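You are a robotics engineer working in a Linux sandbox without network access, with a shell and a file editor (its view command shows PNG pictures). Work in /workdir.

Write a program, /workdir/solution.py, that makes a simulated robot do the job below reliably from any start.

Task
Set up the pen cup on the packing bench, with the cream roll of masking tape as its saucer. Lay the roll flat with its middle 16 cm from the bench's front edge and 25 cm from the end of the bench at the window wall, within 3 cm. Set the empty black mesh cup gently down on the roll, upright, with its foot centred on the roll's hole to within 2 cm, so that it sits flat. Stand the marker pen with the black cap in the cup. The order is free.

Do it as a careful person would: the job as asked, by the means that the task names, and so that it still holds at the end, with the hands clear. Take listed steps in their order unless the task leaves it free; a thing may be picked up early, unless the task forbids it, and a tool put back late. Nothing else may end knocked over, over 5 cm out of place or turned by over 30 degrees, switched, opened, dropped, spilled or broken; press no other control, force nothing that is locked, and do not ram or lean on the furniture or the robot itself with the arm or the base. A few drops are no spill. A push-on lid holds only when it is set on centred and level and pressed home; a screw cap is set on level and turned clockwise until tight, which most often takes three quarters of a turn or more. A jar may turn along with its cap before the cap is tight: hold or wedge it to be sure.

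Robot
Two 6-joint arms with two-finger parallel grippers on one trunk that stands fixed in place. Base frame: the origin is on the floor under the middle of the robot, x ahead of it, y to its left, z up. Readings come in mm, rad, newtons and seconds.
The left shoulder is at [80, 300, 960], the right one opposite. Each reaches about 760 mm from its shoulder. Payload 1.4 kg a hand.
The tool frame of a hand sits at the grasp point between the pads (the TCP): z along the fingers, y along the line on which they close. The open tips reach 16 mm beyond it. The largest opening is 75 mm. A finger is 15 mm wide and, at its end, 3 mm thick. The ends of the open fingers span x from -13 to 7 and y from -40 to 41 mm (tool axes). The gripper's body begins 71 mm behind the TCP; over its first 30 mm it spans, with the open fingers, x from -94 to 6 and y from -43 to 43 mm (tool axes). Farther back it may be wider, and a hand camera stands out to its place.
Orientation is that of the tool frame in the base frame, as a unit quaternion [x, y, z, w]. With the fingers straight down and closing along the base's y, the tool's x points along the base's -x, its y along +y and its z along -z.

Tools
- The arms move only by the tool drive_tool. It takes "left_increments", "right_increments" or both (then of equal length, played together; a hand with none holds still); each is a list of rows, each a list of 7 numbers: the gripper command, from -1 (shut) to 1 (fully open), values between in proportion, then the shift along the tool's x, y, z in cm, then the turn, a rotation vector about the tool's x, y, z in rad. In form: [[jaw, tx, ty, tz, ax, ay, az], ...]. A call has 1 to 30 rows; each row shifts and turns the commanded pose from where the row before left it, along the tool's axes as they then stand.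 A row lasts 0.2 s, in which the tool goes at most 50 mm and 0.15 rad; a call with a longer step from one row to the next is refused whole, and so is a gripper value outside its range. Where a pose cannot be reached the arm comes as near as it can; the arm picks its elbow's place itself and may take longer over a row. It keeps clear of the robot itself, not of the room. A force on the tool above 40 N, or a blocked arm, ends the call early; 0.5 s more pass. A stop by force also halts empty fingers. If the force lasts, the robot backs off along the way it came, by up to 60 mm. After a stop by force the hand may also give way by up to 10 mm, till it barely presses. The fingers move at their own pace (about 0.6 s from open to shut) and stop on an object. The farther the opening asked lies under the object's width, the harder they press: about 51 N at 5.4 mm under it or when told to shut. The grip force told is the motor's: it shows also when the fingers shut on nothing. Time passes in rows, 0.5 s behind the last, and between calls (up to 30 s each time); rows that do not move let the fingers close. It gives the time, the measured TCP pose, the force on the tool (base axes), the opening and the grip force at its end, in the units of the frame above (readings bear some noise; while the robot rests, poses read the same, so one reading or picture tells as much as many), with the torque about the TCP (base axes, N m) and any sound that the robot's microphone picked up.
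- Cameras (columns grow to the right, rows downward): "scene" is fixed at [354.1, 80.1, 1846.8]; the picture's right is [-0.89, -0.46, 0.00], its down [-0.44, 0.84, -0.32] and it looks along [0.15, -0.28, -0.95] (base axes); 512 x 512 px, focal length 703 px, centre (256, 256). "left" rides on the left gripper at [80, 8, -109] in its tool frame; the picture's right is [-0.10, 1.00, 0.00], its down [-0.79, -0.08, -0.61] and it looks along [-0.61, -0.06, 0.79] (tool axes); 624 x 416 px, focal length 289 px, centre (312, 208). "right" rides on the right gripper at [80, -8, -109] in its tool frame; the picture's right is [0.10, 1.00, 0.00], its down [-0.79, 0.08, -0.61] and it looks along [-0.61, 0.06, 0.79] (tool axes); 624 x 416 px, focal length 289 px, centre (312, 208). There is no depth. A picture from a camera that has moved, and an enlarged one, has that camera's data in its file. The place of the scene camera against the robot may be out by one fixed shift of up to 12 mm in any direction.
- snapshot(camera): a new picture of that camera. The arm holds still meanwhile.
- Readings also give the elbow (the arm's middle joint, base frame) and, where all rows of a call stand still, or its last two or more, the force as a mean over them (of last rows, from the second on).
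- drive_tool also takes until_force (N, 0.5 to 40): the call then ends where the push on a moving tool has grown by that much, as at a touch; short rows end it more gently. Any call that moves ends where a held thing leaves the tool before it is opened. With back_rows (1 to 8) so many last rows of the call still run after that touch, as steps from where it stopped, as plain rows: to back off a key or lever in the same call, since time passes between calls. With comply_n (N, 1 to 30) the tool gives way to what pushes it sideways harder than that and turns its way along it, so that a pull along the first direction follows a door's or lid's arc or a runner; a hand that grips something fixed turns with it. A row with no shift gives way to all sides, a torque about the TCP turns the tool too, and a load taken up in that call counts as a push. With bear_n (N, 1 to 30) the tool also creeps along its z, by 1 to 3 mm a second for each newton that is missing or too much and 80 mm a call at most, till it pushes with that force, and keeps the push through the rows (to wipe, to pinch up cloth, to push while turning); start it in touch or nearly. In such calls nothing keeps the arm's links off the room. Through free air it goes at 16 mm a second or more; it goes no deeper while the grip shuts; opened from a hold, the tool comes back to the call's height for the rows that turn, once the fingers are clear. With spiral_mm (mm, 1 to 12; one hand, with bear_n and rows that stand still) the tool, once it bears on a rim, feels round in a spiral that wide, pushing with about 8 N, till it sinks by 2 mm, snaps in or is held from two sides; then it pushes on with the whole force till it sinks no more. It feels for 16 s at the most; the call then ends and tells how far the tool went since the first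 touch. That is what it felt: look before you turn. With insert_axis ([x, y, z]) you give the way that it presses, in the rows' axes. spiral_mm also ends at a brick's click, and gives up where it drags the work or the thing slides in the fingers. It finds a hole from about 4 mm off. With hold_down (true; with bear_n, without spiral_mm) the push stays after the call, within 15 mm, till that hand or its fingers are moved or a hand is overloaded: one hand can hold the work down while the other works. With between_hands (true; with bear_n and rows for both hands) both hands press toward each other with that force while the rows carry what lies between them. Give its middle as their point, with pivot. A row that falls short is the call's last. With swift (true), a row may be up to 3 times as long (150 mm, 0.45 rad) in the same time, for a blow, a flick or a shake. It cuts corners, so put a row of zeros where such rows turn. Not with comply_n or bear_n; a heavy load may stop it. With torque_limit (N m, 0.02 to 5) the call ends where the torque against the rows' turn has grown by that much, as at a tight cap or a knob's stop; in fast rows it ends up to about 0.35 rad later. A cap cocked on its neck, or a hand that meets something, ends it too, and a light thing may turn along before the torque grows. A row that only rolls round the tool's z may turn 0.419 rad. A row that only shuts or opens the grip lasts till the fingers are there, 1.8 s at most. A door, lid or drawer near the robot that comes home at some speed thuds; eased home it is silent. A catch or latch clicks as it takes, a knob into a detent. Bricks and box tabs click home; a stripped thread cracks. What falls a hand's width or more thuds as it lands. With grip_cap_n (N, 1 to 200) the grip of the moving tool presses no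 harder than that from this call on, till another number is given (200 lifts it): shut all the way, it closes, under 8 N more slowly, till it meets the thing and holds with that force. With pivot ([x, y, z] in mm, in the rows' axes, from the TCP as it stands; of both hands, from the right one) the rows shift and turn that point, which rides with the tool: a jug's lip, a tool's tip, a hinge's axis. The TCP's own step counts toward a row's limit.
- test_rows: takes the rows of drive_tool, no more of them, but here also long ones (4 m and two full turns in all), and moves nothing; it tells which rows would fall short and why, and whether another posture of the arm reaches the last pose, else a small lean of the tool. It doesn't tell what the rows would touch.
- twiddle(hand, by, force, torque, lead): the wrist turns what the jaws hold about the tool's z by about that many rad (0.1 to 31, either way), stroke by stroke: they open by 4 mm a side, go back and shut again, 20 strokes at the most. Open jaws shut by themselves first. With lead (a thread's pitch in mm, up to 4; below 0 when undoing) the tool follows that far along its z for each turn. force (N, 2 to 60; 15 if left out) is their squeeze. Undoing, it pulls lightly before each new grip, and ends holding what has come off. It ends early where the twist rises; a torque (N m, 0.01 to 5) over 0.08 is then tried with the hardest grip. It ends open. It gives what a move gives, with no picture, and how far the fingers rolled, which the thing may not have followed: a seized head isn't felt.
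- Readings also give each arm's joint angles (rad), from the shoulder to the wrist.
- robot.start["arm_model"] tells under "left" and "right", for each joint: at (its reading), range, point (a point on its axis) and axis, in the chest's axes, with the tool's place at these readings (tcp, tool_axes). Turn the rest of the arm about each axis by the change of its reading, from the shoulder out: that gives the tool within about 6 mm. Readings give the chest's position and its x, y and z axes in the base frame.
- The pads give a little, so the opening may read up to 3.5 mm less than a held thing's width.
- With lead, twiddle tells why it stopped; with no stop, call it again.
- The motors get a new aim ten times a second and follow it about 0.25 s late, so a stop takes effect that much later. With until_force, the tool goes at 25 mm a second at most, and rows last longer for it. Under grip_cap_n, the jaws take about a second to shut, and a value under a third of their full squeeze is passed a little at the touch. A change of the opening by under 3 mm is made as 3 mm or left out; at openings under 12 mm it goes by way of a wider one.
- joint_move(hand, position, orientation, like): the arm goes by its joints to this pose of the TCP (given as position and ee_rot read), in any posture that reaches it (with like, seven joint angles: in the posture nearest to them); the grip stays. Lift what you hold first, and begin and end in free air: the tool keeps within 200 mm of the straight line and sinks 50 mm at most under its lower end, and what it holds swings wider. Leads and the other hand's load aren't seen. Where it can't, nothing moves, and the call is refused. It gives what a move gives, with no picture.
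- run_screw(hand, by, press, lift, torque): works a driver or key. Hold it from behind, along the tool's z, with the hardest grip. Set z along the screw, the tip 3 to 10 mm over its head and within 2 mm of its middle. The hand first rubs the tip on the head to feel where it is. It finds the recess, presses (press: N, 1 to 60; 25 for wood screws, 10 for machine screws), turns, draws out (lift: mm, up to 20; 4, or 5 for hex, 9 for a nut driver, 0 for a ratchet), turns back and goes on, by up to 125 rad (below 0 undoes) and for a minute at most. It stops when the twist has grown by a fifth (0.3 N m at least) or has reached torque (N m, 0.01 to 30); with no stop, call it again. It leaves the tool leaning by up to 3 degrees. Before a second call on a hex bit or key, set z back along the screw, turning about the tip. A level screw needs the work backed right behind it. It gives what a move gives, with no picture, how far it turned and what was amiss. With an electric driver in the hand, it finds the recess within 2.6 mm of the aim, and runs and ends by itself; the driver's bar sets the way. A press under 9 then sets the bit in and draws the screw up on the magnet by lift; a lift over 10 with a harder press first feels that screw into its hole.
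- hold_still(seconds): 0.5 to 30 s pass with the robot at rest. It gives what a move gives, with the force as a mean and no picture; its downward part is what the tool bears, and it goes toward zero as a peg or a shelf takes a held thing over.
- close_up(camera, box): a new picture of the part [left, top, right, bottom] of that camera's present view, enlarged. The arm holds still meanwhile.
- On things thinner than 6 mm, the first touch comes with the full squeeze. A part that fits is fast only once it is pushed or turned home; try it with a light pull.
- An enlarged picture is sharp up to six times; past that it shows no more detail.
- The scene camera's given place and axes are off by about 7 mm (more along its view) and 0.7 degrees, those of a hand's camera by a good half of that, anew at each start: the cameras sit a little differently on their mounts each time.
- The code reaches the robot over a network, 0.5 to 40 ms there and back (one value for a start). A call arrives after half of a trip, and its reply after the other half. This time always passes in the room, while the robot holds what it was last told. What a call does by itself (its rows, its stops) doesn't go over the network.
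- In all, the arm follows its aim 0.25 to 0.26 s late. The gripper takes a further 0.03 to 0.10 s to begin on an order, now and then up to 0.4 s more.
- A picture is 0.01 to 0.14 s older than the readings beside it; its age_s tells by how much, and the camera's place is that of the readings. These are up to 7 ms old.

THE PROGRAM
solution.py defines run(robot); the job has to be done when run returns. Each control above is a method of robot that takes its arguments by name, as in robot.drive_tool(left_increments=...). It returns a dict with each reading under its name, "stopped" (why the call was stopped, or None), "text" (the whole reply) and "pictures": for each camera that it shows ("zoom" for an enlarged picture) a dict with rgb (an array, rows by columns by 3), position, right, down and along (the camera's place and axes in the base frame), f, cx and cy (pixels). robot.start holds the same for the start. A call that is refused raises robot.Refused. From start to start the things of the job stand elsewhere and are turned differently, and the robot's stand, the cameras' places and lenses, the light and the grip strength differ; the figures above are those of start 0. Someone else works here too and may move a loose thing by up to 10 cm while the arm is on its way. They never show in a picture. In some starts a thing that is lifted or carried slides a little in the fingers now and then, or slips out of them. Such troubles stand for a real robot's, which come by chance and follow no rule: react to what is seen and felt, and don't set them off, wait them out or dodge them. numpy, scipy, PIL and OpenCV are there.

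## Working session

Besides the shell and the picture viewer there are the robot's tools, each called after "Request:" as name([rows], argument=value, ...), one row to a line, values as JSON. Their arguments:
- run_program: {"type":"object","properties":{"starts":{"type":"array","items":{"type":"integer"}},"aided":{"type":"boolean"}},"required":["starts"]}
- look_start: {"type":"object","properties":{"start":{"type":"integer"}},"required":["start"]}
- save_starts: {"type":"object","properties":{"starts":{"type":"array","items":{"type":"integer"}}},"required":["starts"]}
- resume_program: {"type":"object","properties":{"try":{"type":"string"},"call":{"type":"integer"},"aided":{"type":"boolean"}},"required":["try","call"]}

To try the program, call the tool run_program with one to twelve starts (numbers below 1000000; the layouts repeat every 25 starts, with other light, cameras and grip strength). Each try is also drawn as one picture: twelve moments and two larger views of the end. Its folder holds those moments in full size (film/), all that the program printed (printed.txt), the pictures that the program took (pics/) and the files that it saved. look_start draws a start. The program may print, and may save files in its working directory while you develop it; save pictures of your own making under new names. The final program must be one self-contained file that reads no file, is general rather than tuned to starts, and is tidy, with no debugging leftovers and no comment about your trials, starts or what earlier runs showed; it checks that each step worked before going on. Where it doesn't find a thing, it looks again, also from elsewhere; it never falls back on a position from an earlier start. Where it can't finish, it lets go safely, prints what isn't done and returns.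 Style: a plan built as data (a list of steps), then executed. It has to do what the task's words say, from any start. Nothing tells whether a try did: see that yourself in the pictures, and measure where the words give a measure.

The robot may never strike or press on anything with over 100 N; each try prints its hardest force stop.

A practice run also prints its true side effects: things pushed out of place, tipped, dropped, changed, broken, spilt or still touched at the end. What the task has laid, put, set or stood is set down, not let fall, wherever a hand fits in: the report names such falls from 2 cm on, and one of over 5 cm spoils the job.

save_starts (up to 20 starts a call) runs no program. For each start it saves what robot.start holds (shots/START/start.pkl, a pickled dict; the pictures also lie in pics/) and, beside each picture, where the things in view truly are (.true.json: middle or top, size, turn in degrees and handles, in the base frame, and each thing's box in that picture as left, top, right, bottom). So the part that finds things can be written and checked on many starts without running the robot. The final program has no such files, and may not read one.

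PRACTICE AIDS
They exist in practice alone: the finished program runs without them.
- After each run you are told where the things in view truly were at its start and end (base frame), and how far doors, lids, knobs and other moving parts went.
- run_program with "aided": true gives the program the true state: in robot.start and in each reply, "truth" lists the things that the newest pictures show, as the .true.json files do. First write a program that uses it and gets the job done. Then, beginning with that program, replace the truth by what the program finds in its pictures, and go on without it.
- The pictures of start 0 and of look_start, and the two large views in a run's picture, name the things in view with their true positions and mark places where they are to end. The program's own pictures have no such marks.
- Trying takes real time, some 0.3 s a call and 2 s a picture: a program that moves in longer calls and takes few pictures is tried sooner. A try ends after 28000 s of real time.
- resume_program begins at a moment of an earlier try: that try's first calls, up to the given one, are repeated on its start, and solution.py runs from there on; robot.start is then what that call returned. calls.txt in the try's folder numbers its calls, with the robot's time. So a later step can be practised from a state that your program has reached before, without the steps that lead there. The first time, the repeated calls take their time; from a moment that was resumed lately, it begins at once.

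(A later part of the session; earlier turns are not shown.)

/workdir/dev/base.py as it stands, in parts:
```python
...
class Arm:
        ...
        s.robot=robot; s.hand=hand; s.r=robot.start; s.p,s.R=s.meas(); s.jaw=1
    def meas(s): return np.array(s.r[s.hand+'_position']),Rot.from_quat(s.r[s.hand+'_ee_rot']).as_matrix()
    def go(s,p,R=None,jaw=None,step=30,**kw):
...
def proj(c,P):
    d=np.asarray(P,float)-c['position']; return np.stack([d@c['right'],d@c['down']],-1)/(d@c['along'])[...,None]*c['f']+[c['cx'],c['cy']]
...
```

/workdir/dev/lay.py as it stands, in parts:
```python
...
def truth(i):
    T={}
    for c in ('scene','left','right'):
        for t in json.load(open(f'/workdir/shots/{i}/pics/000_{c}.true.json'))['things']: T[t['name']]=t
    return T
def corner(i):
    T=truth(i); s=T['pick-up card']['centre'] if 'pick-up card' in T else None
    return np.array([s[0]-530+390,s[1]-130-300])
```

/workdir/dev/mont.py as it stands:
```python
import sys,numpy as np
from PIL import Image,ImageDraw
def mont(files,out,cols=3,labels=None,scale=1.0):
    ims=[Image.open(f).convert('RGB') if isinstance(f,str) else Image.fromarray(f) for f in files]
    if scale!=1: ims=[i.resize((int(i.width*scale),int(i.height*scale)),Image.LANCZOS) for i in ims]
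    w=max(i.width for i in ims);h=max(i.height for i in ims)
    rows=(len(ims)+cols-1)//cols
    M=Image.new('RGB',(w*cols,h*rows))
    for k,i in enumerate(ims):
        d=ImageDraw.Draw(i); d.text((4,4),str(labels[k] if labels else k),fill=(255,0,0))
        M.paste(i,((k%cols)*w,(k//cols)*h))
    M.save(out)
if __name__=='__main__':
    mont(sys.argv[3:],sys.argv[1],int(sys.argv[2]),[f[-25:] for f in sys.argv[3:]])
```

```bash
cd /workdir; sed -e 's/right t/R/;s/left t/L/;s/masking/t/;s/pen pot/c/;s/marker /p/;s/\.0,/,/g;s/  */ /g;s/ None//' runs/005_start3/printed.txt | head -78 | cut -c1-130; cat > dev/showlog.py <<'E'
import sys,pickle;sys.path.insert(0,'/workdir/dev')
from mont import *
L=pickle.load(open(sys.argv[1]+'/log.pkl','rb')); idx=[int(a) for a in sys.argv[2:]]
mont([L[i]['pic']['rgb'] for i in idx],'/workdir/view/a.png',3,[f"{i} {L[i]['tag']}" for i in idx],0.8)
E
python3 dev/showlog.py runs/005_start3 0 1 2 3 4 5 6 7 8 9 10 11
```

```text
R 1.2 cmd [ 397.9 -299.9 974.2] err [-3. 0. -5.1] [-0. 1. -0.] F [-1.6, 0.5, -2.3] open 74.9 0.2
R 2.7 cmd [ 310. -290. 1000.] err [ 1.6 -1. 1.2] [0.1 0.3 0.3] F [3.3, -0.9, 3.2] open 74.9 0.1
R 3.4 cmd [ 310. -290. 1000.] err [ 1.5 -1.1 1. ] [0.1 0.4 0.3] F [2.2, -1.3, 2.3] open 74.9 0.0
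PIC 0 park [('t', [517, -199, 862.0], 0), ('c', [705, -50, 899.0], 0), ('p', [434, 21, 859.0], 0)]
R 5.5 cmd [ 502.3 -154.4 962. ] err [-0.9 -1.1 4.1] [ 0.3 -0.7 -0.6] F [-8.2, -2, -2.7] open 52.9 0.1
R 6.2 cmd [ 502.3 -154.4 962. ] err [-0.8 -1. 4.2] [ 0.3 -0.7 -0.6] F [-5.1, -2.4, -1.6] open 52.9 0.0
PIC 1 tape90 [('t', [517, -199, 862.0], 0), ('c', [705, -50, 899.0], 0), ('p', [434, 21, 859.0], 0)]
R 7.2 cmd [ 502.3 -154.4 907. ] err [ 1.9 -0.2 9. ] [ 0.3 -0.7 -0.6] F [1.1, 0.5, 1.8] open 52.9 0.1
R 7.9 cmd [ 502.3 -154.4 907. ] err [ 1.8 -0.3 8.9] [ 0.3 -0.7 -0.6] F [0.4, 0.4, 1.6] open 52.9 0.0
PIC 2 tape35 [('t', [517, -199, 862.0], 0), ('c', [705, -50, 899.0], 0), ('p', [434, 21, 859.0], 0)]
R 9.2 cmd [ 502.3 -154.4 872. ] err [ 1.9 -1.1 7.3] [ 0.2 -0.8 -0.5] F [0.7, 0.5, 1.8] open 52.9 0.2
R 9.9 cmd [ 502.3 -154.4 872. ] err [ 1.9 -1.1 7.3] [ 0.2 -0.8 -0.5] F [-0.6, 0.3, 1.5] open 52.9 0.0
PIC 3 tape0 [('t', [517, -199, 862.0], 0), ('c', [705, -50, 899.0], 0), ('p', [434, 21, 859.0], 0)]
R 11.1 cmd [ 502.3 -154.4 872. ] err [ 1.7 -0.1 5.7] [ 0.2 -0.6 -0.3] F [-0.8, -1.5, 1.3] open 18.4 53.0
R 12.2 cmd [ 502.3 -154.4 902. ] err [ -5. -2.2 -12.1] [-0.5 1.9 -0.2] F [5.2, 2.2, -2.6] open 18.4 52.7
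R 12.9 cmd [ 502.3 -154.4 902. ] err [ -4.9 -2.5 -12.2] [-0.5 1.9 -0.2] F [1.4, 0.8, -2.8] open 18.4 53.5
PIC 4 tapeheld [('t', [517, -202, 874.0], 2), ('c', [705, -50, 899.0], 0), ('p', [434, 21, 859.0], 0)]
R 15.4 cmd [525.1 -10.1 902. ] err [-2. -1.8 -1. ] [ 0.1 0.5 -0.4] F [-10.7, -6.5, -3.8] open 18.4 53.4
R 16.2 cmd [525.1 -10.1 902. ] err [-2.1 -1.5 -0.8] [ 0.2 0.4 -0.4] F [-7.4, -4.2, -2.0] open 18.4 52.9
PIC 5 tapeover [('t', [554, -54, 885.0], 1), ('c', [705, -50, 899.0], 0), ('p', [434, 21, 859.0], 0)]
R 17.7 cmd [525.1 -10.1 882. ] err [-2. -1.3 2.4] [ 0.1 0.5 -0.4] F [6.8, 3.2, 0.4] open 18.4 52.8
R 18.6 cmd [525.1 -10.1 876. ] err [-1.8 -1.3 3.7] [ 0.2 0.4 -0.4] F [1.2, 0.5, 1.1] open 18.4 52.7
R 19.4 cmd [525.1 -10.1 872. ] err [1. 0. 7.1] [ 0.5 -0.1 -0.5] F [5.2, 3.5, 2.7] open 18.4 53.1
R 20.1 cmd [525.1 -10.1 868. ] err [ 1.3 0.2 10.6] [ 0.6 -0.2 -0.5] F [3.9, 3.1, 5.0] open 18.4 53.2
R 20.8 cmd [525.1 -10.1 864. ] err [ 1.3 0.4 14.2] [ 0.6 -0.2 -0.5] F [6.6, 3, 7.1] open 18.4 53.0
R 21.7 cmd [525.1 -10.1 864. ] err [ 0.4 0.2 10.7] [ 0.6 -0.2 -0.5] F [1.4, 0.4, 1.5] open 45.4 0.0
R 22.8 cmd [525.1 -10.1 932. ] err [0.7 0.6 7.5] [ 0.7 -0.6 -0.3] F [-4, -2.6, -1.1] open 45.4 0.2
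R 23.5 cmd [525.1 -10.1 932. ] err [0.8 0.6 7.5] [ 0.7 -0.6 -0.3] F [-5.4, -3.9, -2.3] open 45.4 0.0
PIC 6 tapedone [('t', [557, -52, 862.0], 0), ('c', [705, -50, 899.0], 0), ('p', [434, 21, 859.0], 0)]
tilt 62
R 24.5 cmd [ 525.1 -10.1 1012. ] err [ -2.2 -1.3 -35. ] [ 0.2 0.3 -0.3] F [-0.7, -0.3, 0.8] open 45.4 0.0
R 26.2 cmd [ 625.1 -43.4 1012. ] err [ -1.6 -0.5 -45.2] [-0.7 0.8 -0.1] F [0.9, 0.4, -0.3] open 45.4 0.1
R 26.9 cmd [ 625.1 -43.4 1012. ] err [ -1.7 -0.5 -45.1] [-0.7 0.8 -0.1] F [5.1, 2.6, -0.5] open 45.4 0.0
PIC 7 cup70 [('t', [557, -52, 862.0], 0), ('c', [705, -50, 899.0], 0), ('p', [434, 21, 859.0], 0)]
R 28.1 cmd [688.9 -14.5 977. ] err [ -3.3 -0.8 -27.2] [ 0.1 -0.9 -0.1] F [-15.7, -7.1, -2.3] open 45.4 0.1
R 28.9 cmd [688.9 -14.5 977. ] err [ -3.2 -0.9 -26.2] [ 0.1 -1. -0.1] F [-8.3, -3.4, -0.9] open 45.4 0.1
PIC 8 cup35 [('t', [557, -52, 862.0], 0), ('c', [705, -50, 899.0], 0), ('p', [434, 21, 859.0], 0)]
R 30.4 cmd [688.9 -14.5 942. ] err [5.7 3.3 0.3] [ 1.7 -4.4 -0. ] F [0.4, 1.2, 4.3] open 45.4 0.1
R 31.1 cmd [688.9 -14.5 942. ] err [5.6 3.3 0.3] [ 1.7 -4.4 -0. ] F [0.8, -0.1, 4.8] open 45.4 0.1
PIC 9 cup0 [('t', [557, -52, 862.0], 0), ('c', [708, -49, 899.0], 0), ('p', [434, 21, 859.0], 0)]
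R 32.2 cmd [688.9 -14.5 942. ] err [7.3 4.1 2.8] [ 2.2 -5.1 0.1] F [2.1, 0.3, 5.1] open 11.2 53.2
R 34.0 cmd [688.9 -14.5 984. ] err [ -4. -0.7 -37.3] [-0.1 0.1 0.2] F [-9.2, -3.6, -0.8] open 9.4 52.8
R 34.7 cmd [688.9 -14.5 984. ] err [ -4. -0.7 -37.2] [-0.1 0. 0.2] F [-8.6, -3.6, -2.7] open 9.0 53.2
PIC 10 cupheld [('t', [557, -52, 862.0], 0), ('c', [700, -53, 902.0], 5), ('p', [434, 21, 859.0], 0)]
R 37.9 cmd [537.2 -18.4 984. ] err [ 3.3 -1. -34.1] [ 0.3 -0.7 -0.3] F [3.9, 2.4, 0.5] open 6.1 53.0
R 38.6 cmd [537.2 -18.4 984. ] err [ 3.3 -1. -34.3] [ 0.3 -0.7 -0.2] F [4.1, 2.6, 0.3] open 6.1 52.9
PIC 11 cupover [('t', [484, -50, 862.0], 0), ('c', [572, -54, 906.0], 13), ('p', [427, 20, 859.0], 0)]
R 39.7 cmd [537.2 -18.4 975. ] err [ 3.8 0. -25.5] [ 0.8 -1.7 -0.3] F [3.8, 1.5, 2.1] open 6.1 53.4
R 40.4 cmd [537.2 -18.4 971. ] err [ 4.1 0.3 -21.7] [ 1. -2.1 -0.2] F [2.3, 0.5, 2.6] open 6.1 53.0
R 41.1 cmd [537.2 -18.4 967. ] err [ 4.4 0.5 -17.8] [ 1.2 -2.3 -0.3] F [1.1, 0.6, 4.3] open 6.1 53.3
R 41.9 cmd [537.2 -18.4 963. ] err [ 5.3 0.8 -13.8] [ 1.4 -2.8 -0.3] F [-0.2, -0.3, 4.0] open 6.1 52.4
R 42.6 cmd [537.2 -18.4 959. ] err [ 6.4 1.4 -9.7] [ 1.7 -3.4 -0.3] F [-1.3, -1, 4.7] open 6.1 52.8
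R 43.3 cmd [537.2 -18.4 959. ] err [ 6.4 1.4 -9.7] [ 1.7 -3.4 -0.3] F [-0.8, -0.4, 4.3] open 6.1 53.0
PIC 12 cupdown [('t', [484, -50, 862.0], 0), ('c', [577, -50, 908.0], 16), ('p', [427, 20, 859.0], 0)]
R 44.2 cmd [537.2 -18.4 959. ] err [ 6.3 3.3 -9.1] [ 2.2 -3.6 0.1] F [-0.7, -0.7, 4.1] open 29.9 0.1
R 46.0 cmd [ 537.2 -18.4 1017. ] err [ -1.3 -1.5 -45.9] [-0.3 0.6 0.2] F [0.3, -0.1, -1.9] open 29.9 0.0
R 46.7 cmd [ 537.2 -18.4 1017. ] err [ -1.3 -1.4 -45.9] [-0.3 0.6 0.2] F [0.6, -0.3, -2.9] open 29.9 0.1
PIC 13 cupdone [('t', [482, -50, 862.0], 0), ('c', [578, -42, 899.0], 0), ('p', [426, 20, 859.0], 0)]
R 49.2 cmd [ 400. -250. 1050.] err [ 1.9 -1.4 -35.3] [ 0.4 -0.6 -0.4] F [3.4, 1.4, 1.1] open 29.9 0.0
R 50.5 cmd [ 310. -290. 1000.] err [ 3.3 1.1 -33. ] [ 0.2 -0.4 0.4] F [3, 2.4, 1.1] open 29.9 0.1
R 51.2 cmd [ 310. -290. 1000.] err [ 3.3 0.8 -33.1] [ 0.3 -0.3 0.3] F [3.5, 0.9, 1.3] open 29.9 0.0
PIC 14 park [('t', [482, -50, 862.0], 0), ('c', [578, -42, 899.0], 0), ('p', [426, 20, 859.0], 0)]
pen -8 -2 1
L 52.5 cmd [397.6 301.8 975.3] err [-1.2 -0.6 -4.6] [0.1 0.7 0. ] F [-3.6, -0.6, -2.5] open 74.9 0.0
L 55.9 cmd [392.9 -3. 947. ] err [-0. 2.2 3.4] [-0.1 -0.5 0.6] F [-4.2, 5, -3.0] open 45.0 0.0
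L 56.6 cmd [392.9 -3. 947. ] err [-0.1 2. 3.5] [-0.1 -0.5 0.6] F [-3.5, 4.1, -1.4] open 45.0 0.0
PIC 15 pen80 [('t', [482, -50, 862.0], 0), ('c', [578, -42, 899.0], 0), ('p', [426, 20, 859.0], 0)]
L 57.7 cmd [422.5 -29.9 902. ] err [ 0.7 -0.2 3.8] [-0.1 -0.4 0.4] F [-8.6, 8, -2.8] open 45.0 0.0
L 58.4 cmd [422.5 -29.9 902. ] err [ 0.6 -0.5 3.9] [-0.2 -0.6 0.4] F [-5.4, 6.3, -2.1] open 45.0 0.1
PIC 16 pen35 [('t', [482, -50, 862.0], 0), ('c', [578, -42, 899.0], 0), ('p', [426, 20, 859.0], 0)]
L 60.2 cmd [422.5 -29.9 879. ] err [ 0.1 0.1 10.8] [-0.1 -0.5 0.4] F [5.5, -4.9, 4.8] open 45.0 0.0
L 61.1 cmd [422.5 -29.9 873. ] err [ 0.5 0.3 16.1] [-0.3 -0.8 0.4] F [3.6, -5.5, 7.3] open 45.0 0.0
L 61.8 cmd [422.5 -29.9 869. ] err [ 0.5 0.3 19.9] [-0.3 -0.9 0.4] F [3.6, -4.6, 7.7] open 45.0 0.1
L 62.5 cmd [422.5 -29.9 865. ] err [ 0.4 0.5 23.6] [-0.4 -1.2 0.4] F [3.9, -6.3, 11.0] open 44.6 0.0
L 63.2 cmd [422.5 -29.9 861. ] err [ 0.4 0.4 27.4] [-0.5 -1.4 0.4] F [5.8, -6.1, 10.7] open 45.0 0.1
L 64.0 cmd [422.5 -29.9 857. ] err [ 0.4 0.3 30.8] [-0.4 -1.6 0.4] F [2.4, -4.1, 11.1] open 44.6 0.1
L 64.7 cmd [422.5 -29.9 857. ] err [ 0.4 0.3 30.8] [-0.4 -1.6 0.4] F [3, -3.6, 11.2] open 44.6 0.1
PIC 17 pen0 [('t', [483, -50, 862.0], 0), ('c', [578, -42, 899.0], 0), ('p', [426, 20, 859.0], 0)]
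```

View /workdir/view/a.png

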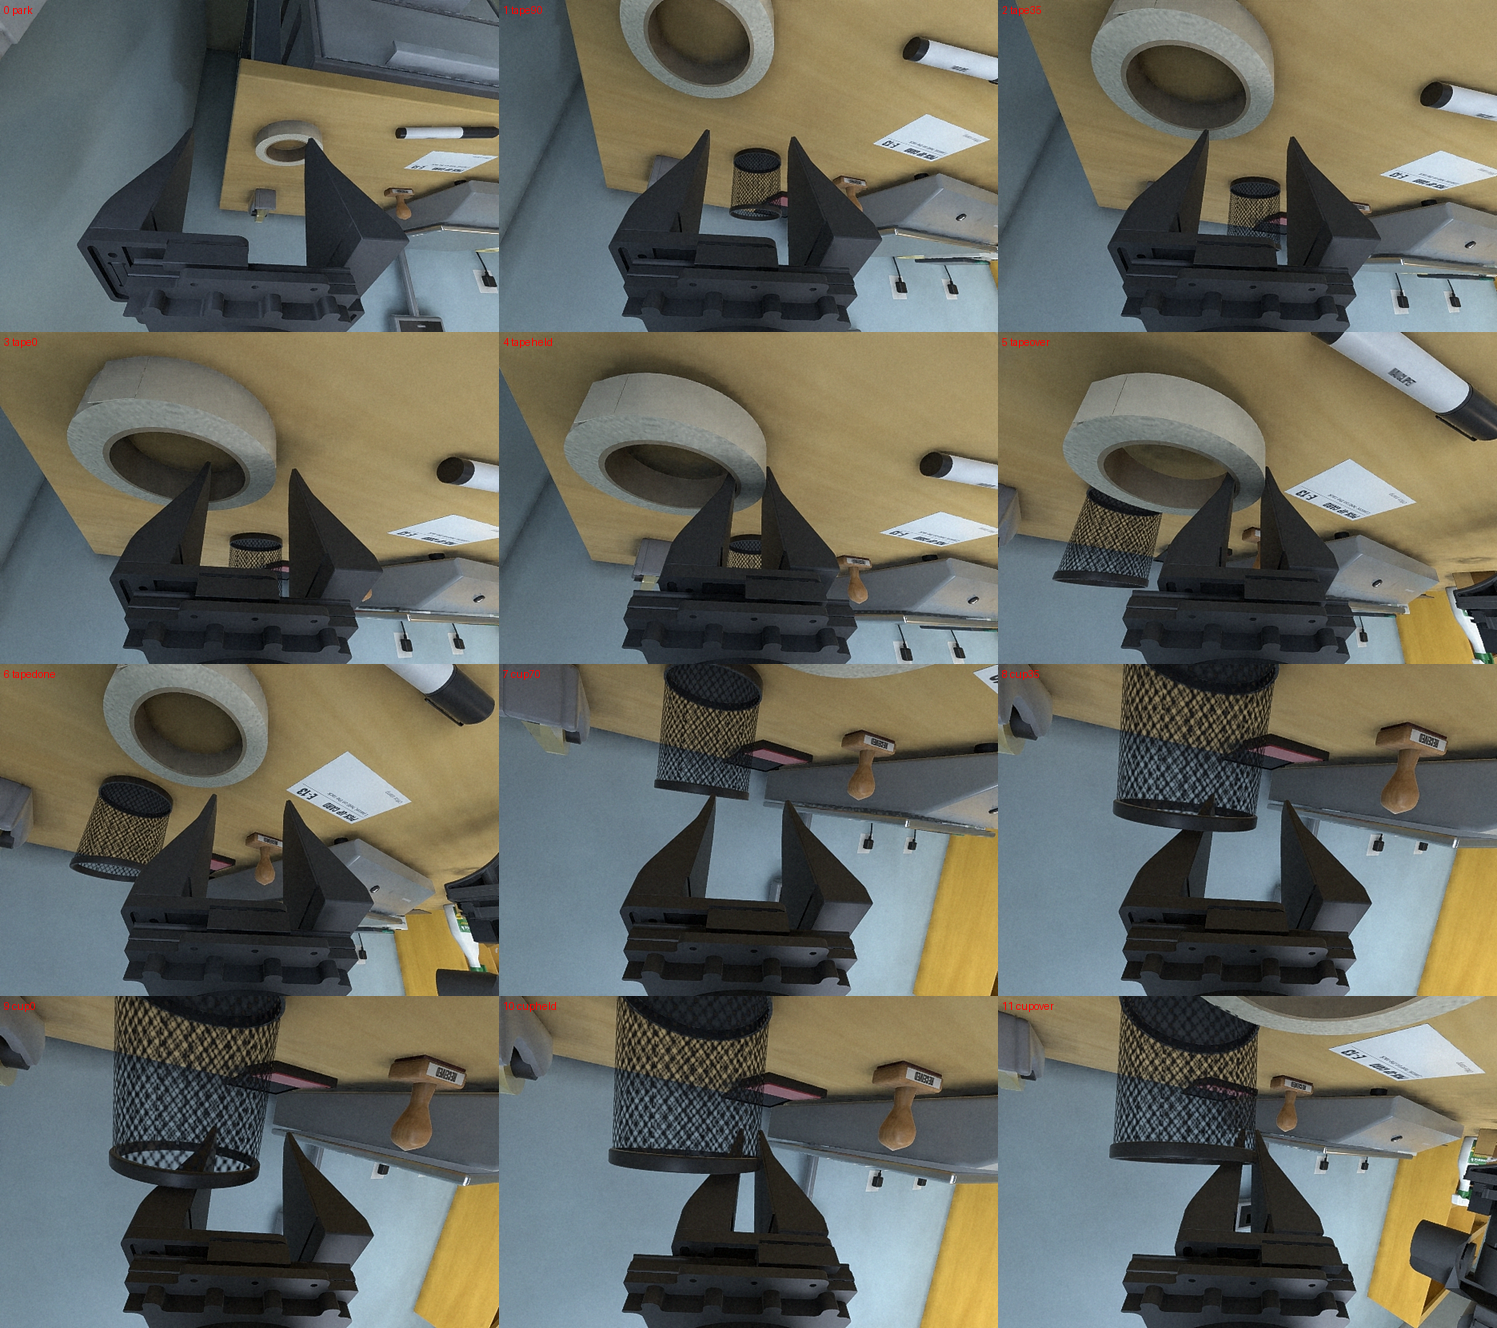

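```bash
cd /workdir
python3 dev/showlog.py runs/005_start3 15 16 17 19 20 21
```

```text
(no output)
```

View /workdir/view/a.png

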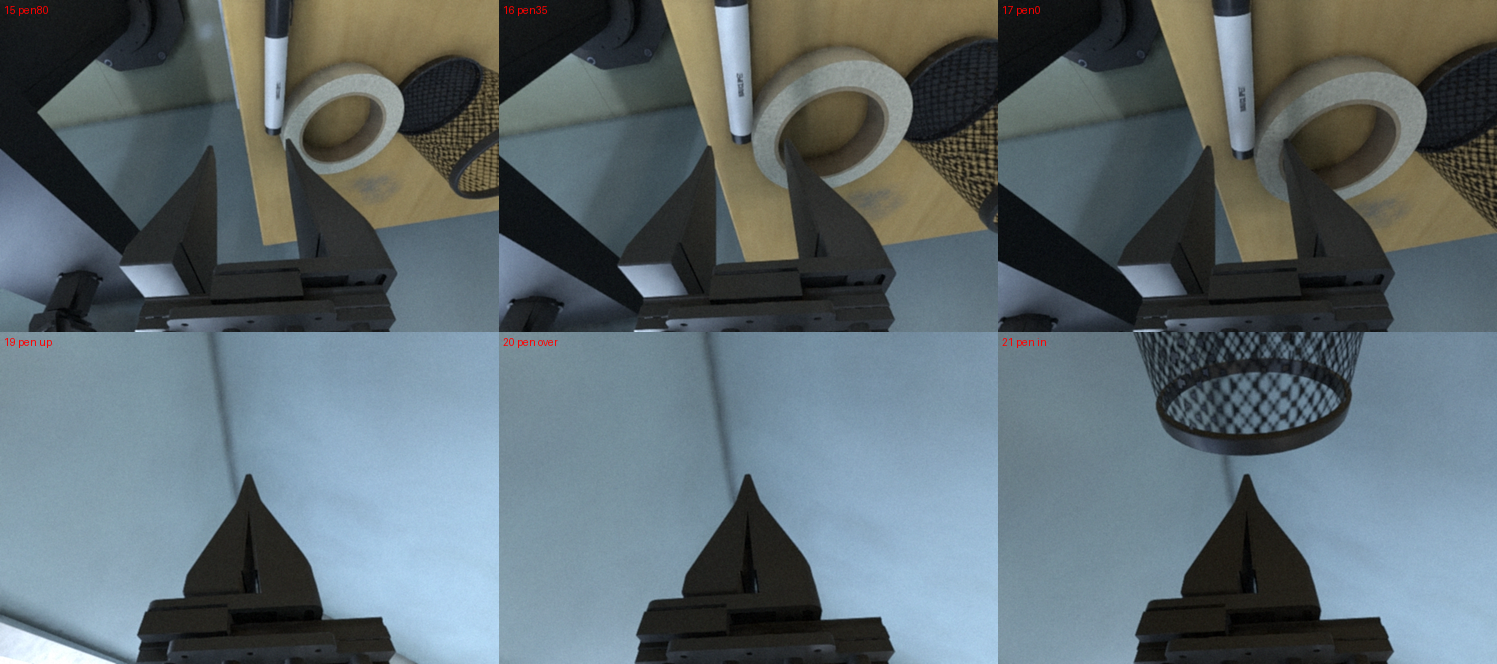

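```bash
cd /workdir; python3 - <<'E'
import sys;sys.path.insert(0,'dev')
from base import *; from lay import *; import json,cv2
np.set_printoptions(precision=2,suppress=True,linewidth=200)
for i in range(0,40,3):
    d=pickle.load(open(f'shots/{i}/start.pkl','rb')); c=d['pictures']['scene']; T=truth(i); im=c['rgb'].astype(float)
    TS={t['name']:t for t in json.load(open(f'shots/{i}/pics/000_scene.true.json'))['things']}
    b=TS['marker pen']['box']; off=np.array([b[0]+b[2],b[1]+b[3]])/2-proj(c,np.array(T['marker pen']['centre']))
    def S(P):
        u=(proj(c,np.array(P))+off).round().astype(int).clip(0,511); return np.median(im[u[:,1],u[:,0]],0)
    a=np.linspace(0,6.28,30); ring=np.c_[np.cos(a),np.sin(a),0*a]
    cn=corner(i); w=S(np.r_[cn+[160,250],850]+ring*30); t=S(np.array(T['masking tape']['centre'])+[0,0,13]+ring*48); k=S(np.array(T['pen pot']['centre'])-[0,0,47]+ring*20)
    y=np.radians(T['marker pen']['yaw']); u=np.array([np.cos(y),np.sin(y),0]); C=np.array(T['marker pen']['centre'])
    p=S(C+np.linspace(-45,10,9)[:,None]*u); q=S(C+np.linspace(30,55,9)[:,None]*u)
    f=lambda x:f"{x.astype(int)} {np.log((x[0]+8)/(x[2]+8)):.2f}"
    h=d['pictures']['right']['rgb'].astype(float).reshape(-1,3); m=(h[:,0]>1.3*h[:,2])&(h[:,0]>80)
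    print(i,off.round(),'wood',f(w),'tape',f(t),'cup',f(k),'pen',f(p),'cap',f(q),'| hand wood',f(np.median(h[m],0)) if m.any() else '')
E
python3 - <<'E'
import sys;sys.path.insert(0,'/workdir/dev')
from mont import *
r=[1,2,4,5,9,12,14,21,23,26,29,36]
mont([f'/workdir/shots/{i}/pics/000_right.png' for i in r],'/workdir/view/a.png',4,r,0.6)
E
```

```text
0 [ 6. -6.] wood [155 137  93] 0.48 tape [160 162 149] 0.07 cup [34 37 39] -0.10 pen [201 215 230] -0.13 cap [59 66 79] -0.26 | hand wood [158 144 103] 0.40
3 [ 1. -7.] wood [137 127  90] 0.40 tape [139 147 144] -0.03 cup [35 39 44] -0.19 pen [189 209 227] -0.18 cap [ 96 103 113] -0.15 | hand wood [152 136  96] 0.43
6 [ 4. 10.] wood [147 129  91] 0.45 tape [139 139 134] 0.04 cup [35 38 42] -0.14 pen [203 216 234] -0.14 cap [130 134 145] -0.10 | hand wood [159 142 101] 0.43
9 [-2. -2.] wood [145 121  80] 0.55 tape [137 133 122] 0.11 cup [31 32 33] -0.06 pen [202 209 215] -0.06 cap [92 91 96] -0.04 | hand wood [137 124  87] 0.42
12 [-8. 10.] wood [147 133  98] 0.38 tape [145 152 153] -0.05 cup [34 38 44] -0.21 pen [198 215 236] -0.17 cap [63 69 78] -0.19 | hand wood [163 154 116] 0.32
15 [12.  0.] wood [140 121  82] 0.49 tape [145 146 140] 0.03 cup [29 30 33] -0.10 pen [203 214 225] -0.10 cap [45 47 54] -0.16 | hand wood [161 143 102] 0.43
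18 [-3. -2.] wood [155 145 104] 0.38 tape [150 161 159] -0.06 cup [36 43 48] -0.23 pen [224 246 255] -0.13 cap [ 93  99 109] -0.15 | hand wood [172 161 117] 0.36
21 [ 2. 14.] wood [159 137  88] 0.56 tape [159 163 150] 0.05 cup [27 30 31] -0.11 pen [242 247 248] -0.02 cap [101 104 107] -0.05 | hand wood [169 154 105] 0.45
24 [ 4. -2.] wood [161 148 107] 0.38 tape [175 186 186] -0.06 cup [45 50 57] -0.20 pen [184 203 223] -0.18 cap [45 51 61] -0.26 | hand wood [145 130  91] 0.44
27 [-8. -2.] wood [137 122  84] 0.45 tape [163 170 165] -0.01 cup [28 32 34] -0.15 pen [225 239 247] -0.09 cap [50 55 62] -0.19 | hand wood [107  98  70] 0.39
30 [-2.  0.] wood [155 141 106] 0.36 tape [152 157 155] -0.02 cup [43 48 55] -0.21 pen [235 251 255] -0.08 cap [77 83 94] -0.18 | hand wood [163 147 112] 0.35
33 [  1. -11.] wood [186 160 109] 0.51 tape [196 195 180] 0.08 cup [47 49 51] -0.07 pen [240 243 244] -0.02 cap [119 122 127] -0.06 | hand wood [216 188 133] 0.46
36 [10. 12.] wood [154 139 103] 0.38 tape [152 158 157] -0.03 cup [42 45 51] -0.16 pen [169 180 200] -0.16 cap [34 39 46] -0.25 | hand wood [135 119  84] 0.44
39 [-3. -5.] wood [148 137  95] 0.42 tape [141 153 152] -0.07 cup [26 31 36] -0.25 pen [205 227 245] -0.17 cap [66 74 84] -0.22 | hand wood [139 126  88] 0.43
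```

View /workdir/view/a.png

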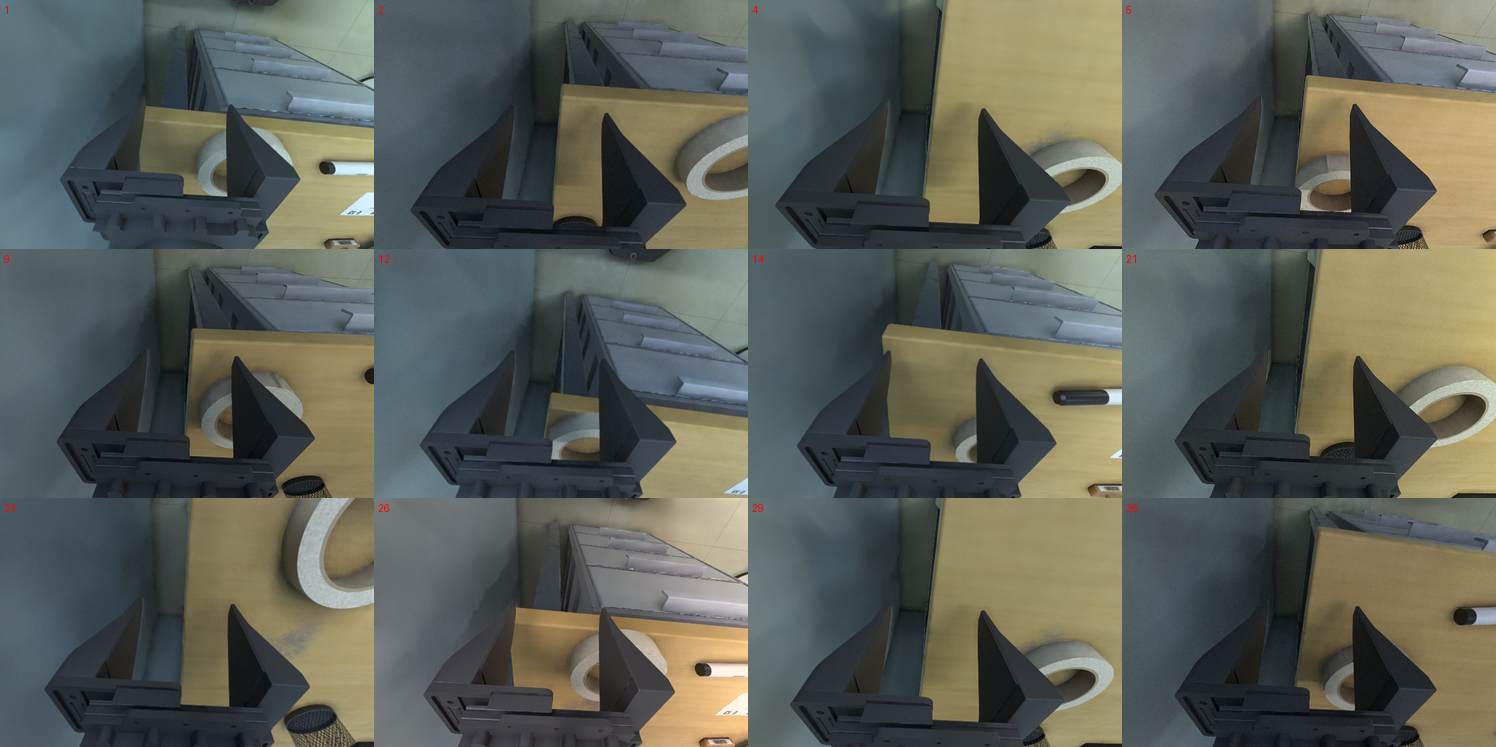

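```bash
cd /workdir; cat > dev/vis.py <<'E'
from dataclasses import dataclass

import cv2
import numpy as np
from scipy.spatial.transform import Rotation

UP = np.array([0.0, 0.0, 1.0])
DARK, BRIGHT, PALE = range(3)


def unit(v):
    v = np.asarray(v, float)
    return v / np.maximum(np.linalg.norm(v, axis=-1, keepdims=True), 1e-9)


def turn(rotvec):
    return Rotation.from_rotvec(rotvec).as_matrix()


@dataclass(frozen=True)
class Shape:
    """A solid of revolution about its middle. corners: (radius, height, outward sign, end sign, cue);
    marks: (radius, height, face normal, way to the cue's side, cue); flanks: (radius, from, to, cue)."""
    name: str
    radius: float
    length: float
    corners: tuple
    marks: tuple
    flanks: tuple


ROLL = Shape("roll", 56.0, 25.0,
             corners=((56, 12.5, 1, 1, PALE), (56, -12.5, 1, -1, PALE)),
             marks=((41, 12.5, (0, 1), (1, 0), BRIGHT),),
             flanks=((56, -11, 11, PALE),))
CUP = Shape("cup", 40.0, 98.0,
            corners=((40, 49, 1, 1, DARK), (40, 43, 1, -1, DARK), (37, 49, -1, 1, DARK), (37, 43, -1, -1, DARK),
                     (40, -49, 1, -1, DARK), (40, -42, 1, 1, DARK)),
            marks=(),
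            flanks=((38.5, -38, 40, DARK),))
PEN = Shape("pen", 9.0, 135.0,
            corners=((7.5, 67.5, 1, 1, DARK), (8, -67.5, 1, -1, DARK)),
            marks=((8.5, 21, (1, 0), (0, -1), BRIGHT), (8.3, -59.5, (1, 0), (0, 1), BRIGHT)),
            flanks=((9, 24, 62, DARK), (8.3, -57, 18, PALE)))


@dataclass
class Pose:
    middle: np.ndarray
    axis: np.ndarray
    quality: float = 0.0


def eye_frames(middle, axis, eye):
    """Frames (towards the eye, sideways, axis) of things at these middles."""
    out = eye - middle
    first = unit(out - np.sum(out * axis, -1, keepdims=True) * axis)
    axis = np.broadcast_to(axis, first.shape)
    return np.stack([first, np.cross(axis, first), axis], -1)


def outline(shape, pose, eye):
    """Visible edge points in the thing's eye frame, their tangents, the way to the cue's side, and the cues."""
    far, _, high = eye_frames(pose.middle, pose.axis, eye).T @ (eye - pose.middle)
    parts = []

    def circle(radius, height, inward, cue, keep):
        angle = np.linspace(-np.pi, np.pi, int(np.clip(1.2 * radius, 16, 64)), endpoint=False) + 0.04
        out = np.c_[np.cos(angle), np.sin(angle), 0 * angle]
        seen = keep(far * out[:, 0] - radius, high - height)
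        out = out[seen]
        parts.append((radius * out + height * UP, np.cross(UP, out), inward[0] * out + inward[1] * UP,
                      np.full(len(out), cue)))

    for radius, height, side, end, cue in shape.corners:
        circle(radius, height, (-side, -end), cue, lambda a, b: (side * a > 0) != (end * b > 0))
    for radius, height, face, inward, cue in shape.marks:
        circle(radius, height, inward, cue, lambda a, b: face[0] * a + face[1] * b > 0.2 * np.hypot(a, b))
    for radius, low, top, cue in shape.flanks:
        if far > 1.5 * radius:
            heights = np.linspace(low, top, max(3, int((top - low) / 5)))[:, None]
            for sign in (1, -1):
                out = np.array([radius / far, sign * np.sqrt(1 - (radius / far) ** 2), 0.0])
                ones = np.ones_like(heights)
                parts.append((radius * out + heights * UP, ones * UP, -ones * out, np.full(len(heights), cue)))
    return [np.concatenate(column) for column in zip(*parts)]


class View:
    """A picture with its camera, and the maps in which edges are sought."""

    def __init__(self, picture):
        self.eye = np.array(picture["position"], float)
        self.axes = np.array([picture["right"], picture["down"], picture["along"]], float).T
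        self.f = picture["f"]
        self.centre = np.array([picture["cx"], picture["cy"]]) - 0.5
        self.rgb = picture["rgb"]
        rgb = cv2.GaussianBlur(self.rgb.astype(np.float32), (0, 0), 0.6) + 8
        self.height, self.width = rgb.shape[:2]
        grey = rgb.mean(2)
        warm = np.log(rgb[..., 0] / rgb[..., 2])
        lit = grey > 0.7 * np.median(grey)
        wood = lit & (warm > np.percentile(warm[lit], 92) - 0.15)
        self.warm = warm - np.median(warm[wood])
        self.light = np.log(grey / np.median(grey[wood]))
        pale = np.clip(-self.warm / 0.4, -0.2, 1.3) * np.clip((self.light + 0.9) / 0.4, 0, 1)
        shade = grey ** 0.5 / np.median(grey[wood]) ** 0.5
        self.cues = np.stack([-shade / 0.4, shade / 0.25, pale]).astype(np.float32)
        self.hidden = np.zeros((self.height, self.width), np.uint8)

    def project(self, points):
        local = (np.asarray(points, float) - self.eye) @ self.axes
        return local[..., :2] / np.maximum(local[..., 2:], 1.0) * self.f + self.centre

    def on_plane(self, pixels, height):
        rays = np.c_[(pixels - self.centre) / self.f, np.ones(len(pixels))] @ self.axes.T
        return self.eye + rays * ((height - self.eye[2]) / rays[:, 2:])

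    def hide(self, points, margin=3):
        """Leaves the convex outline of these points out of all fits."""
        hull = cv2.convexHull(np.clip(self.project(points), -4000, 4000).round().astype(np.int32))
        cv2.fillConvexPoly(self.hidden, hull, 1)
        cv2.polylines(self.hidden, [hull], True, 1, 2 * margin + 1)

    def shows(self, pixels):
        x, y = np.moveaxis(np.round(pixels).astype(int), -1, 0)
        inside = (x > 2) & (x < self.width - 3) & (y > 2) & (y < self.height - 3)
        return inside & (self.hidden[np.clip(y, 0, self.height - 1), np.clip(x, 0, self.width - 1)] == 0)

    def edge_frame(self, points, tangents, inward):
        """Pixels of edge points, and the edges' normals in the picture, away from the cue's side."""
        pixels = self.project(points)
        along = unit(self.project(points + 0.1 * tangents) - pixels)
        normals = along[..., ::-1] * [1, -1]
        wrong = np.sum(normals * (self.project(points + 0.1 * inward) - pixels), -1, keepdims=True) > 0
        return pixels, np.where(wrong, -normals, normals)

    def nearest_edges(self, pixels, normals, cues, reach):
        """Offset along each normal to the likeliest step down of its cue, and that step's size."""
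        offsets = np.arange(-reach - 2, reach + 2.01, 0.5)
        profile = np.zeros((len(pixels), len(offsets)), np.float32)
        for aside in (-1.0, 0.0, 1.0):
            base = pixels + aside * normals[:, ::-1] * [1, -1]
            grid = (base[:, None] + offsets[None, :, None] * normals[:, None]).astype(np.float32)
            for cue in np.unique(cues):
                profile[cues == cue] += cv2.remap(self.cues[cue], grid[cues == cue], None, cv2.INTER_LINEAR,
                                                  borderMode=cv2.BORDER_REPLICATE) / 3
        step = (profile[:, :-6] + profile[:, 1:-5] - profile[:, 5:-1] - profile[:, 6:]) / 2
        before, here, after = step[:, :-2], step[:, 1:-1], step[:, 2:]
        offsets = offsets[4:-4]
        merit = np.where((here >= before) & (here > after), np.minimum(here, 1.0), 0) * np.exp(-(offsets / reach) ** 2)
        best = np.arange(len(pixels)), merit.argmax(1)
        bend = np.minimum(before[best] + after[best] - 2 * here[best], -1e-6)
        fine = np.clip(0.25 * (before[best] - after[best]) / bend, -0.25, 0.25)
        return offsets[best[1]] + fine, np.where(merit[best] > 0, here[best], 0)

    def pull(self, points, tangents, inward, cues, reach):
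        """For the edge points in view: the offsets to the picture's edges, their weights, and how a shift
        of each point moves it across its edge."""
        pixels, normals = self.edge_frame(points, tangents, inward)
        seen = self.shows(pixels)
        pixels, normals, points = pixels[seen], normals[seen], points[seen]
        if len(points) < 12:
            return None
        offset, size = self.nearest_edges(pixels, normals, cues[seen], reach)
        depth = (points - self.eye) @ self.axes[:, 2]
        slope = np.c_[self.f * normals, -np.sum(normals * (pixels - self.centre), 1)] / depth[:, None] @ self.axes.T
        return points, offset, np.clip((size - 0.12) / 0.2, 0, 1), slope, seen.mean()


def robust_step(rows, offset, weight, prior, drift, scale):
    """One Gauss-Newton step that gives little heed to stray edges; prior and drift tie it to the first guess."""
    step = np.zeros(rows.shape[1])
    for width in (3 * scale, 2 * scale, scale, scale):
        w = weight / (1 + ((offset - rows @ step) / width) ** 2) ** 2
        step = np.linalg.solve(rows.T @ (rows * w[:, None]) + prior, rows.T @ (w * offset) - prior @ drift)
    return step


def refine(view, shape, pose, shift, swing, reaches=(8, 6, 4, 3, 2, 2)):
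    """Fits the shape's outline to the picture; shift (mm) and swing (rad) say how far it may stray, by base axis."""
    middle, axis = pose.middle.astype(float), pose.axis
    prior = np.diag(2.0 / np.r_[shift, swing] ** 2)
    drift = np.zeros(6)
    for reach in reaches:
        points, tangents, inward, cues = outline(shape, Pose(middle, axis), view.eye)
        frame = eye_frames(middle, axis, view.eye).T
        pulled = view.pull(middle + points @ frame, tangents @ frame, inward @ frame, cues, reach)
        if pulled is None:
            return Pose(middle, axis, 0.0)
        points, offset, weight, slope, share = pulled
        rows = np.c_[slope, np.cross(points - middle, slope)]
        step = robust_step(rows, offset, weight, prior, drift, max(1.0, reach / 3))
        middle, axis, drift = middle + step[:3], turn(step[3:]) @ axis, drift + step
    quality = np.mean(weight * (np.abs(offset - rows @ step) < 1.2)) * min(1.0, share / 0.45)
    return Pose(middle, axis, quality)


def likeliest(view, shape, middles, axes, blur, count):
    """The few poses among many whose outlines lie best on the picture, blurred by about so many mm."""
    sample = Pose(middles.mean(0), axes[0])
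    model = outline(shape, sample, view.eye)
    gap = max(1.5, blur * view.f / np.linalg.norm(sample.middle - view.eye))
    maps = np.stack([cv2.GaussianBlur(cue, (0, 0), gap / 2) for cue in view.cues])
    for size, keep in ((14, 6000), (48, 600), (len(model[0]), 600)):
        pick = np.linspace(0, len(model[0]) - 1, size).astype(int)
        scores = []
        for k in range(0, len(middles), 4000):
            middle, axis = middles[k:k + 4000], axes[k:k + 4000]
            frames = np.swapaxes(eye_frames(middle, axis, view.eye), 1, 2)
            pixels, normals = view.edge_frame(middle[:, None] + model[0][pick] @ frames, model[1][pick] @ frames,
                                              model[2][pick] @ frames)
            sides = [np.clip(np.round(pixels + way * gap * normals), 0, [view.width - 1, view.height - 1]).astype(int)
                     for way in (-1, 1)]
            inner, outer = (maps[model[3][pick], p[..., 1], p[..., 0]] for p in sides)
            scores.append(np.where(view.shows(pixels), np.clip(inner - outer, -0.3, 0.6), 0.1).mean(1))
        order = np.argsort(-np.concatenate(scores))[:keep]
        middles, axes = middles[order], axes[order]
    found = []
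    while len(middles) and len(found) < count:
        found.append(Pose(middles[0], axes[0]))
        apart = np.linalg.norm(middles - middles[0], axis=1) + 40 * np.linalg.norm(axes - axes[0], axis=1) > 2.5 * blur
        middles, axes = middles[apart], axes[apart]
    return found
E
cat > dev/draw.py <<'E'
import cv2,numpy as np
def draw(V,view,items,scale=1,crop=None):
    im=cv2.resize(view.rgb,None,fx=scale,fy=scale,interpolation=cv2.INTER_CUBIC).copy()
    for c in cv2.findContours(view.hidden,cv2.RETR_LIST,cv2.CHAIN_APPROX_SIMPLE)[0]: cv2.polylines(im,[(c*scale).astype(np.int32)],True,(90,90,255),1)
    for shape,pose,col in items:
        p,t,i,c=V.outline(shape,pose,view.eye); P=pose.middle+p@V.eye_frames(pose.middle,pose.axis,view.eye).T
        for u in view.project(P):
            if np.abs(u).max()<3000: cv2.circle(im,tuple(int(round(((x+.5)*scale-.5)*8)) for x in u),10,col,-1,cv2.LINE_AA,3)
    return im
E
cat > dev/t1.py <<'E'
import sys,time,pickle;sys.path.insert(0,'dev')
import vis as V; from vis import *; from lay import *; from draw import *; from mont import *
np.set_printoptions(precision=1,suppress=True,linewidth=200)
ims=[]
for i in range(40):
    d=pickle.load(open(f'shots/{i}/start.pkl','rb')); v=View(d['pictures']['scene']); T=truth(i); s=str(i); items=[]; t0=time.time()
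    for sh,n,z,st in ((ROLL,'masking tape',862.5,4),(CUP,'pen pot',899,4),(PEN,'marker pen',859,6)):
        g=np.stack(np.meshgrid(np.arange(280,830,st),np.arange(-380,250,st),[z]),-1).reshape(-1,3).astype(float)
        if sh is PEN:
            u=v.project(g); ok=v.shows(u); g=g[ok]; u=u[ok].round().astype(int); g=g[v.cues[PALE][u[:,1],u[:,0]]>0.5]
            a=np.arange(48)*np.pi/24; ax=np.tile(np.c_[np.cos(a),np.sin(a),0*a],(len(g),1)); g=np.repeat(g,48,0)
        else: ax=np.tile(UP,(len(g),1))
        c=[refine(v,sh,p,[10,10,0.5],[.005,.005,.2],(4,3,2,2)) for p in likeliest(v,sh,g,ax,3.5,8)]
        c.sort(key=lambda p:-p.quality); b=c[0]; sec=[p.quality for p in c if np.linalg.norm(p.middle-b.middle)>25]
        s+=f" | {sh.name} {(b.middle-T[n]['centre'])[:2]} q{b.quality:.2f} {max(sec+[0]):.2f}"
        if sh is PEN: s+=f" yaw {(np.degrees(np.arctan2(b.axis[1],b.axis[0]))-T[n]['yaw']+180)%360-180:.1f}"
        items.append((sh,b,(255,0,0)))
    print(s,f"{time.time()-t0:.1f}s")
E
python3 dev/t1.py
```

```text
0 | roll [ -2.6 -12.5] q0.65 0.36 | cup [ -2.5 -11.4] q0.76 0.38 | pen [ -2.7 -12.4] q0.89 0.62 yaw 0.3 1.1s
1 | roll [8.1 4.1] q0.59 0.40 | cup [6.8 3. ] q0.74 0.45 | pen [6.4 3.7] q0.99 0.62 yaw -0.7 1.2s
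2 | roll [-14.3  13.2] q0.81 0.40 | cup [-15.7  14.9] q0.69 0.52 | pen [-13.9  15.2] q0.99 0.63 yaw -0.4 1.1s
3 | roll [  4.4 -18.9] q0.76 0.41 | cup [ 11.  -14.8] q0.57 0.44 | pen [  1.9 -13.8] q0.92 0.63 yaw 0.2 1.2s
4 | roll [-0.6  4.7] q0.79 0.40 | cup [2.1 5.3] q0.76 0.37 | pen [-1.1  8.2] q0.99 0.64 yaw -0.9 1.0s
5 | roll [ 3.5 -9.3] q0.71 0.40 | cup [ 7.4 -9.8] q0.74 0.34 | pen [ 7.5 -4.8] q0.98 0.63 yaw -1.3 1.2s
6 | roll [-14.2  -1.6] q0.72 0.41 | cup [-13.    1.5] q0.72 0.27 | pen [-17.4   0.1] q1.00 0.63 yaw 0.3 1.2s
7 | roll [-4.2 -4.9] q0.65 0.35 | cup [-2.5 -3.1] q0.70 0.35 | pen [-5.5 -3.4] q1.00 0.65 yaw -0.7 1.3s
8 | roll [-2.1 12.8] q0.69 0.38 | cup [-2.7 13.5] q0.74 0.43 | pen [-2.7 12.9] q0.95 0.65 yaw -0.2 1.2s
9 | roll [3.6 2.1] q0.56 0.39 | cup [7.4 5. ] q0.73 0.30 | pen [0.5 3.6] q0.96 0.65 yaw -0.0 1.2s
10 | roll [ 1.7 -0.4] q0.59 0.38 | cup [1.7 1.1] q0.76 0.33 | pen [-1.8 -0.7] q0.96 0.62 yaw 0.0 1.3s
11 | roll [-2.9 -6.5] q0.57 0.37 | cup [-1.6 -6.9] q0.76 0.38 | pen [-4.  -6.3] q0.93 0.65 yaw -0.3 1.0s
12 | roll [13.1 10.6] q0.50 0.39 | cup [12.5 10.6] q0.75 0.38 | pen [16.6 11.3] q0.95 0.63 yaw -0.2 1.2s
13 | roll [ 8.4 -7. ] q0.66 0.40 | cup [ 8.9 -6.1] q0.75 0.43 | pen [ 7.6 -5.3] q0.99 0.62 yaw -0.2 1.3s
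14 | roll [2.8 8.3] q0.75 0.31 | cup [1.9 6.4] q0.64 0.48 | pen [3.3 9.4] q0.99 0.66 yaw -1.4 1.2s
15 | roll [  5.5 -21.3] q0.82 0.40 | cup [ 10.  -21.4] q0.60 0.38 | pen [  2.2 -18. ] q0.96 0.65 yaw -0.2 1.3s
16 | roll [15.7  3.6] q0.56 0.35 | cup [13.9  5.9] q0.75 0.26 | pen [12.7  1.8] q0.97 0.64 yaw 0.0 1.0s
17 | roll [-1.7  1.4] q0.49 0.38 | cup [3.6 1.6] q0.55 0.49 | pen [-1.   5.9] q0.97 0.59 yaw -0.4 1.1s
18 | roll [1.  2.1] q0.66 0.41 | cup [ 2.1 -1.5] q0.72 0.39 | pen [4.5 6.7] q0.98 0.69 yaw -1.2 1.2s
19 | roll [ -4.2 -12.3] q0.74 0.38 | cup [ -1.8 -13.2] q0.73 0.39 | pen [-3.  -8.6] q0.96 0.66 yaw -1.4 1.1s
20 | roll [ -1.1 -10.2] q0.69 0.39 | cup [ 1.3 -9.9] q0.73 0.42 | pen [-0.8 -5.6] q0.94 0.62 yaw -1.0 1.2s
21 | roll [-23.4   0.5] q0.57 0.32 | cup [-25.8   0.8] q0.80 0.26 | pen [-22.   0.] q0.91 0.62 yaw -0.2 1.0s
22 | roll [-10.5  -7.9] q0.71 0.39 | cup [-7.7 -9.3] q0.56 0.35 | pen [-13.   -5.2] q0.91 0.65 yaw 0.4 1.0s
23 | roll [ -5.  -19.2] q0.81 0.41 | cup [ -2.3 -15.5] q0.71 0.49 | pen [ -5.3 -17.8] q0.99 0.65 yaw 0.3 1.0s
24 | roll [-7.2 -5.7] q0.66 0.41 | cup [-1.1 -5.9] q0.51 0.38 | pen [-7.3 -3.4] q0.97 0.65 yaw -1.1 1.1s
25 | roll [-1.4 -7.8] q0.72 0.41 | cup [ 1.4 -5.8] q0.51 0.49 | pen [-3.1 -6.9] q0.89 0.59 yaw 1.0 1.1s
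26 | roll [ 1.2 -3.2] q0.79 0.34 | cup [10.5 -6.6] q0.61 0.40 | pen [-0.9  1.7] q0.97 0.67 yaw -0.8 1.1s
27 | roll [8.3 7. ] q0.90 0.40 | cup [13.5  5.9] q0.58 0.47 | pen [ 7.9 12.3] q0.97 0.64 yaw -0.0 1.3s
28 | roll [ 10.4 -21.5] q0.66 0.39 | cup [ 14.9 -16. ] q0.58 0.38 | pen [  6.3 -18.5] q1.00 0.66 yaw 0.6 1.2s
29 | roll [ -4.9 -34.7] q0.60 0.42 | cup [ -1.1 -33.3] q0.62 0.50 | pen [ -6.8 -29.9] q0.99 0.59 yaw -0.7 1.0s
30 | roll [ 2.  -4.4] q0.58 0.38 | cup [ 4.3 -2.6] q0.62 0.38 | pen [ 2.8 -1.5] q0.95 0.61 yaw -0.2 1.2s
31 | roll [-1.9 -4.8] q0.56 0.27 | cup [-4.6 -1.9] q0.59 0.23 | pen [-4.6 -6.4] q0.88 0.54 yaw 0.5 0.9s
32 | roll [13.6  1. ] q0.74 0.41 | cup [15.6  3.9] q0.66 0.44 | pen [10.7  2.7] q0.99 0.62 yaw -0.3 1.3s
33 | roll [15.4  4.2] q0.73 0.39 | cup [17.8  4.1] q0.72 0.50 | pen [15.1  7.4] q0.99 0.64 yaw -0.5 1.2s
34 | roll [  0.9 -18. ] q0.67 0.39 | cup [  3.5 -16.3] q0.72 0.29 | pen [ -0.7 -15.4] q1.00 0.60 yaw -0.2 1.2s
35 | roll [13.4  8.4] q0.61 0.39 | cup [14.3  9. ] q0.73 0.28 | pen [10.1  9.9] q1.00 0.63 yaw -0.2 1.2s
36 | roll [ 3.1 22.7] q0.61 0.38 | cup [ 3.1 21.4] q0.59 0.24 | pen [ 2.4 22.4] q0.95 0.65 yaw 0.1 1.1s
37 | roll [-0.7  6.7] q0.66 0.40 | cup [-0.5  9.3] q0.79 0.32 | pen [-1.9  9.4] q0.91 0.58 yaw 0.5 1.2s
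38 | roll [-0.2 -5.8] q0.73 0.38 | cup [ 1.5 -3.6] q0.68 0.35 | pen [-0.2 -2.9] q0.95 0.64 yaw -0.3 1.1s
39 | roll [9.8 6.7] q0.95 0.37 | cup [11.2  4.6] q0.61 0.41 | pen [ 8.3 10.1] q0.96 0.67 yaw -1.1 1.3s
```

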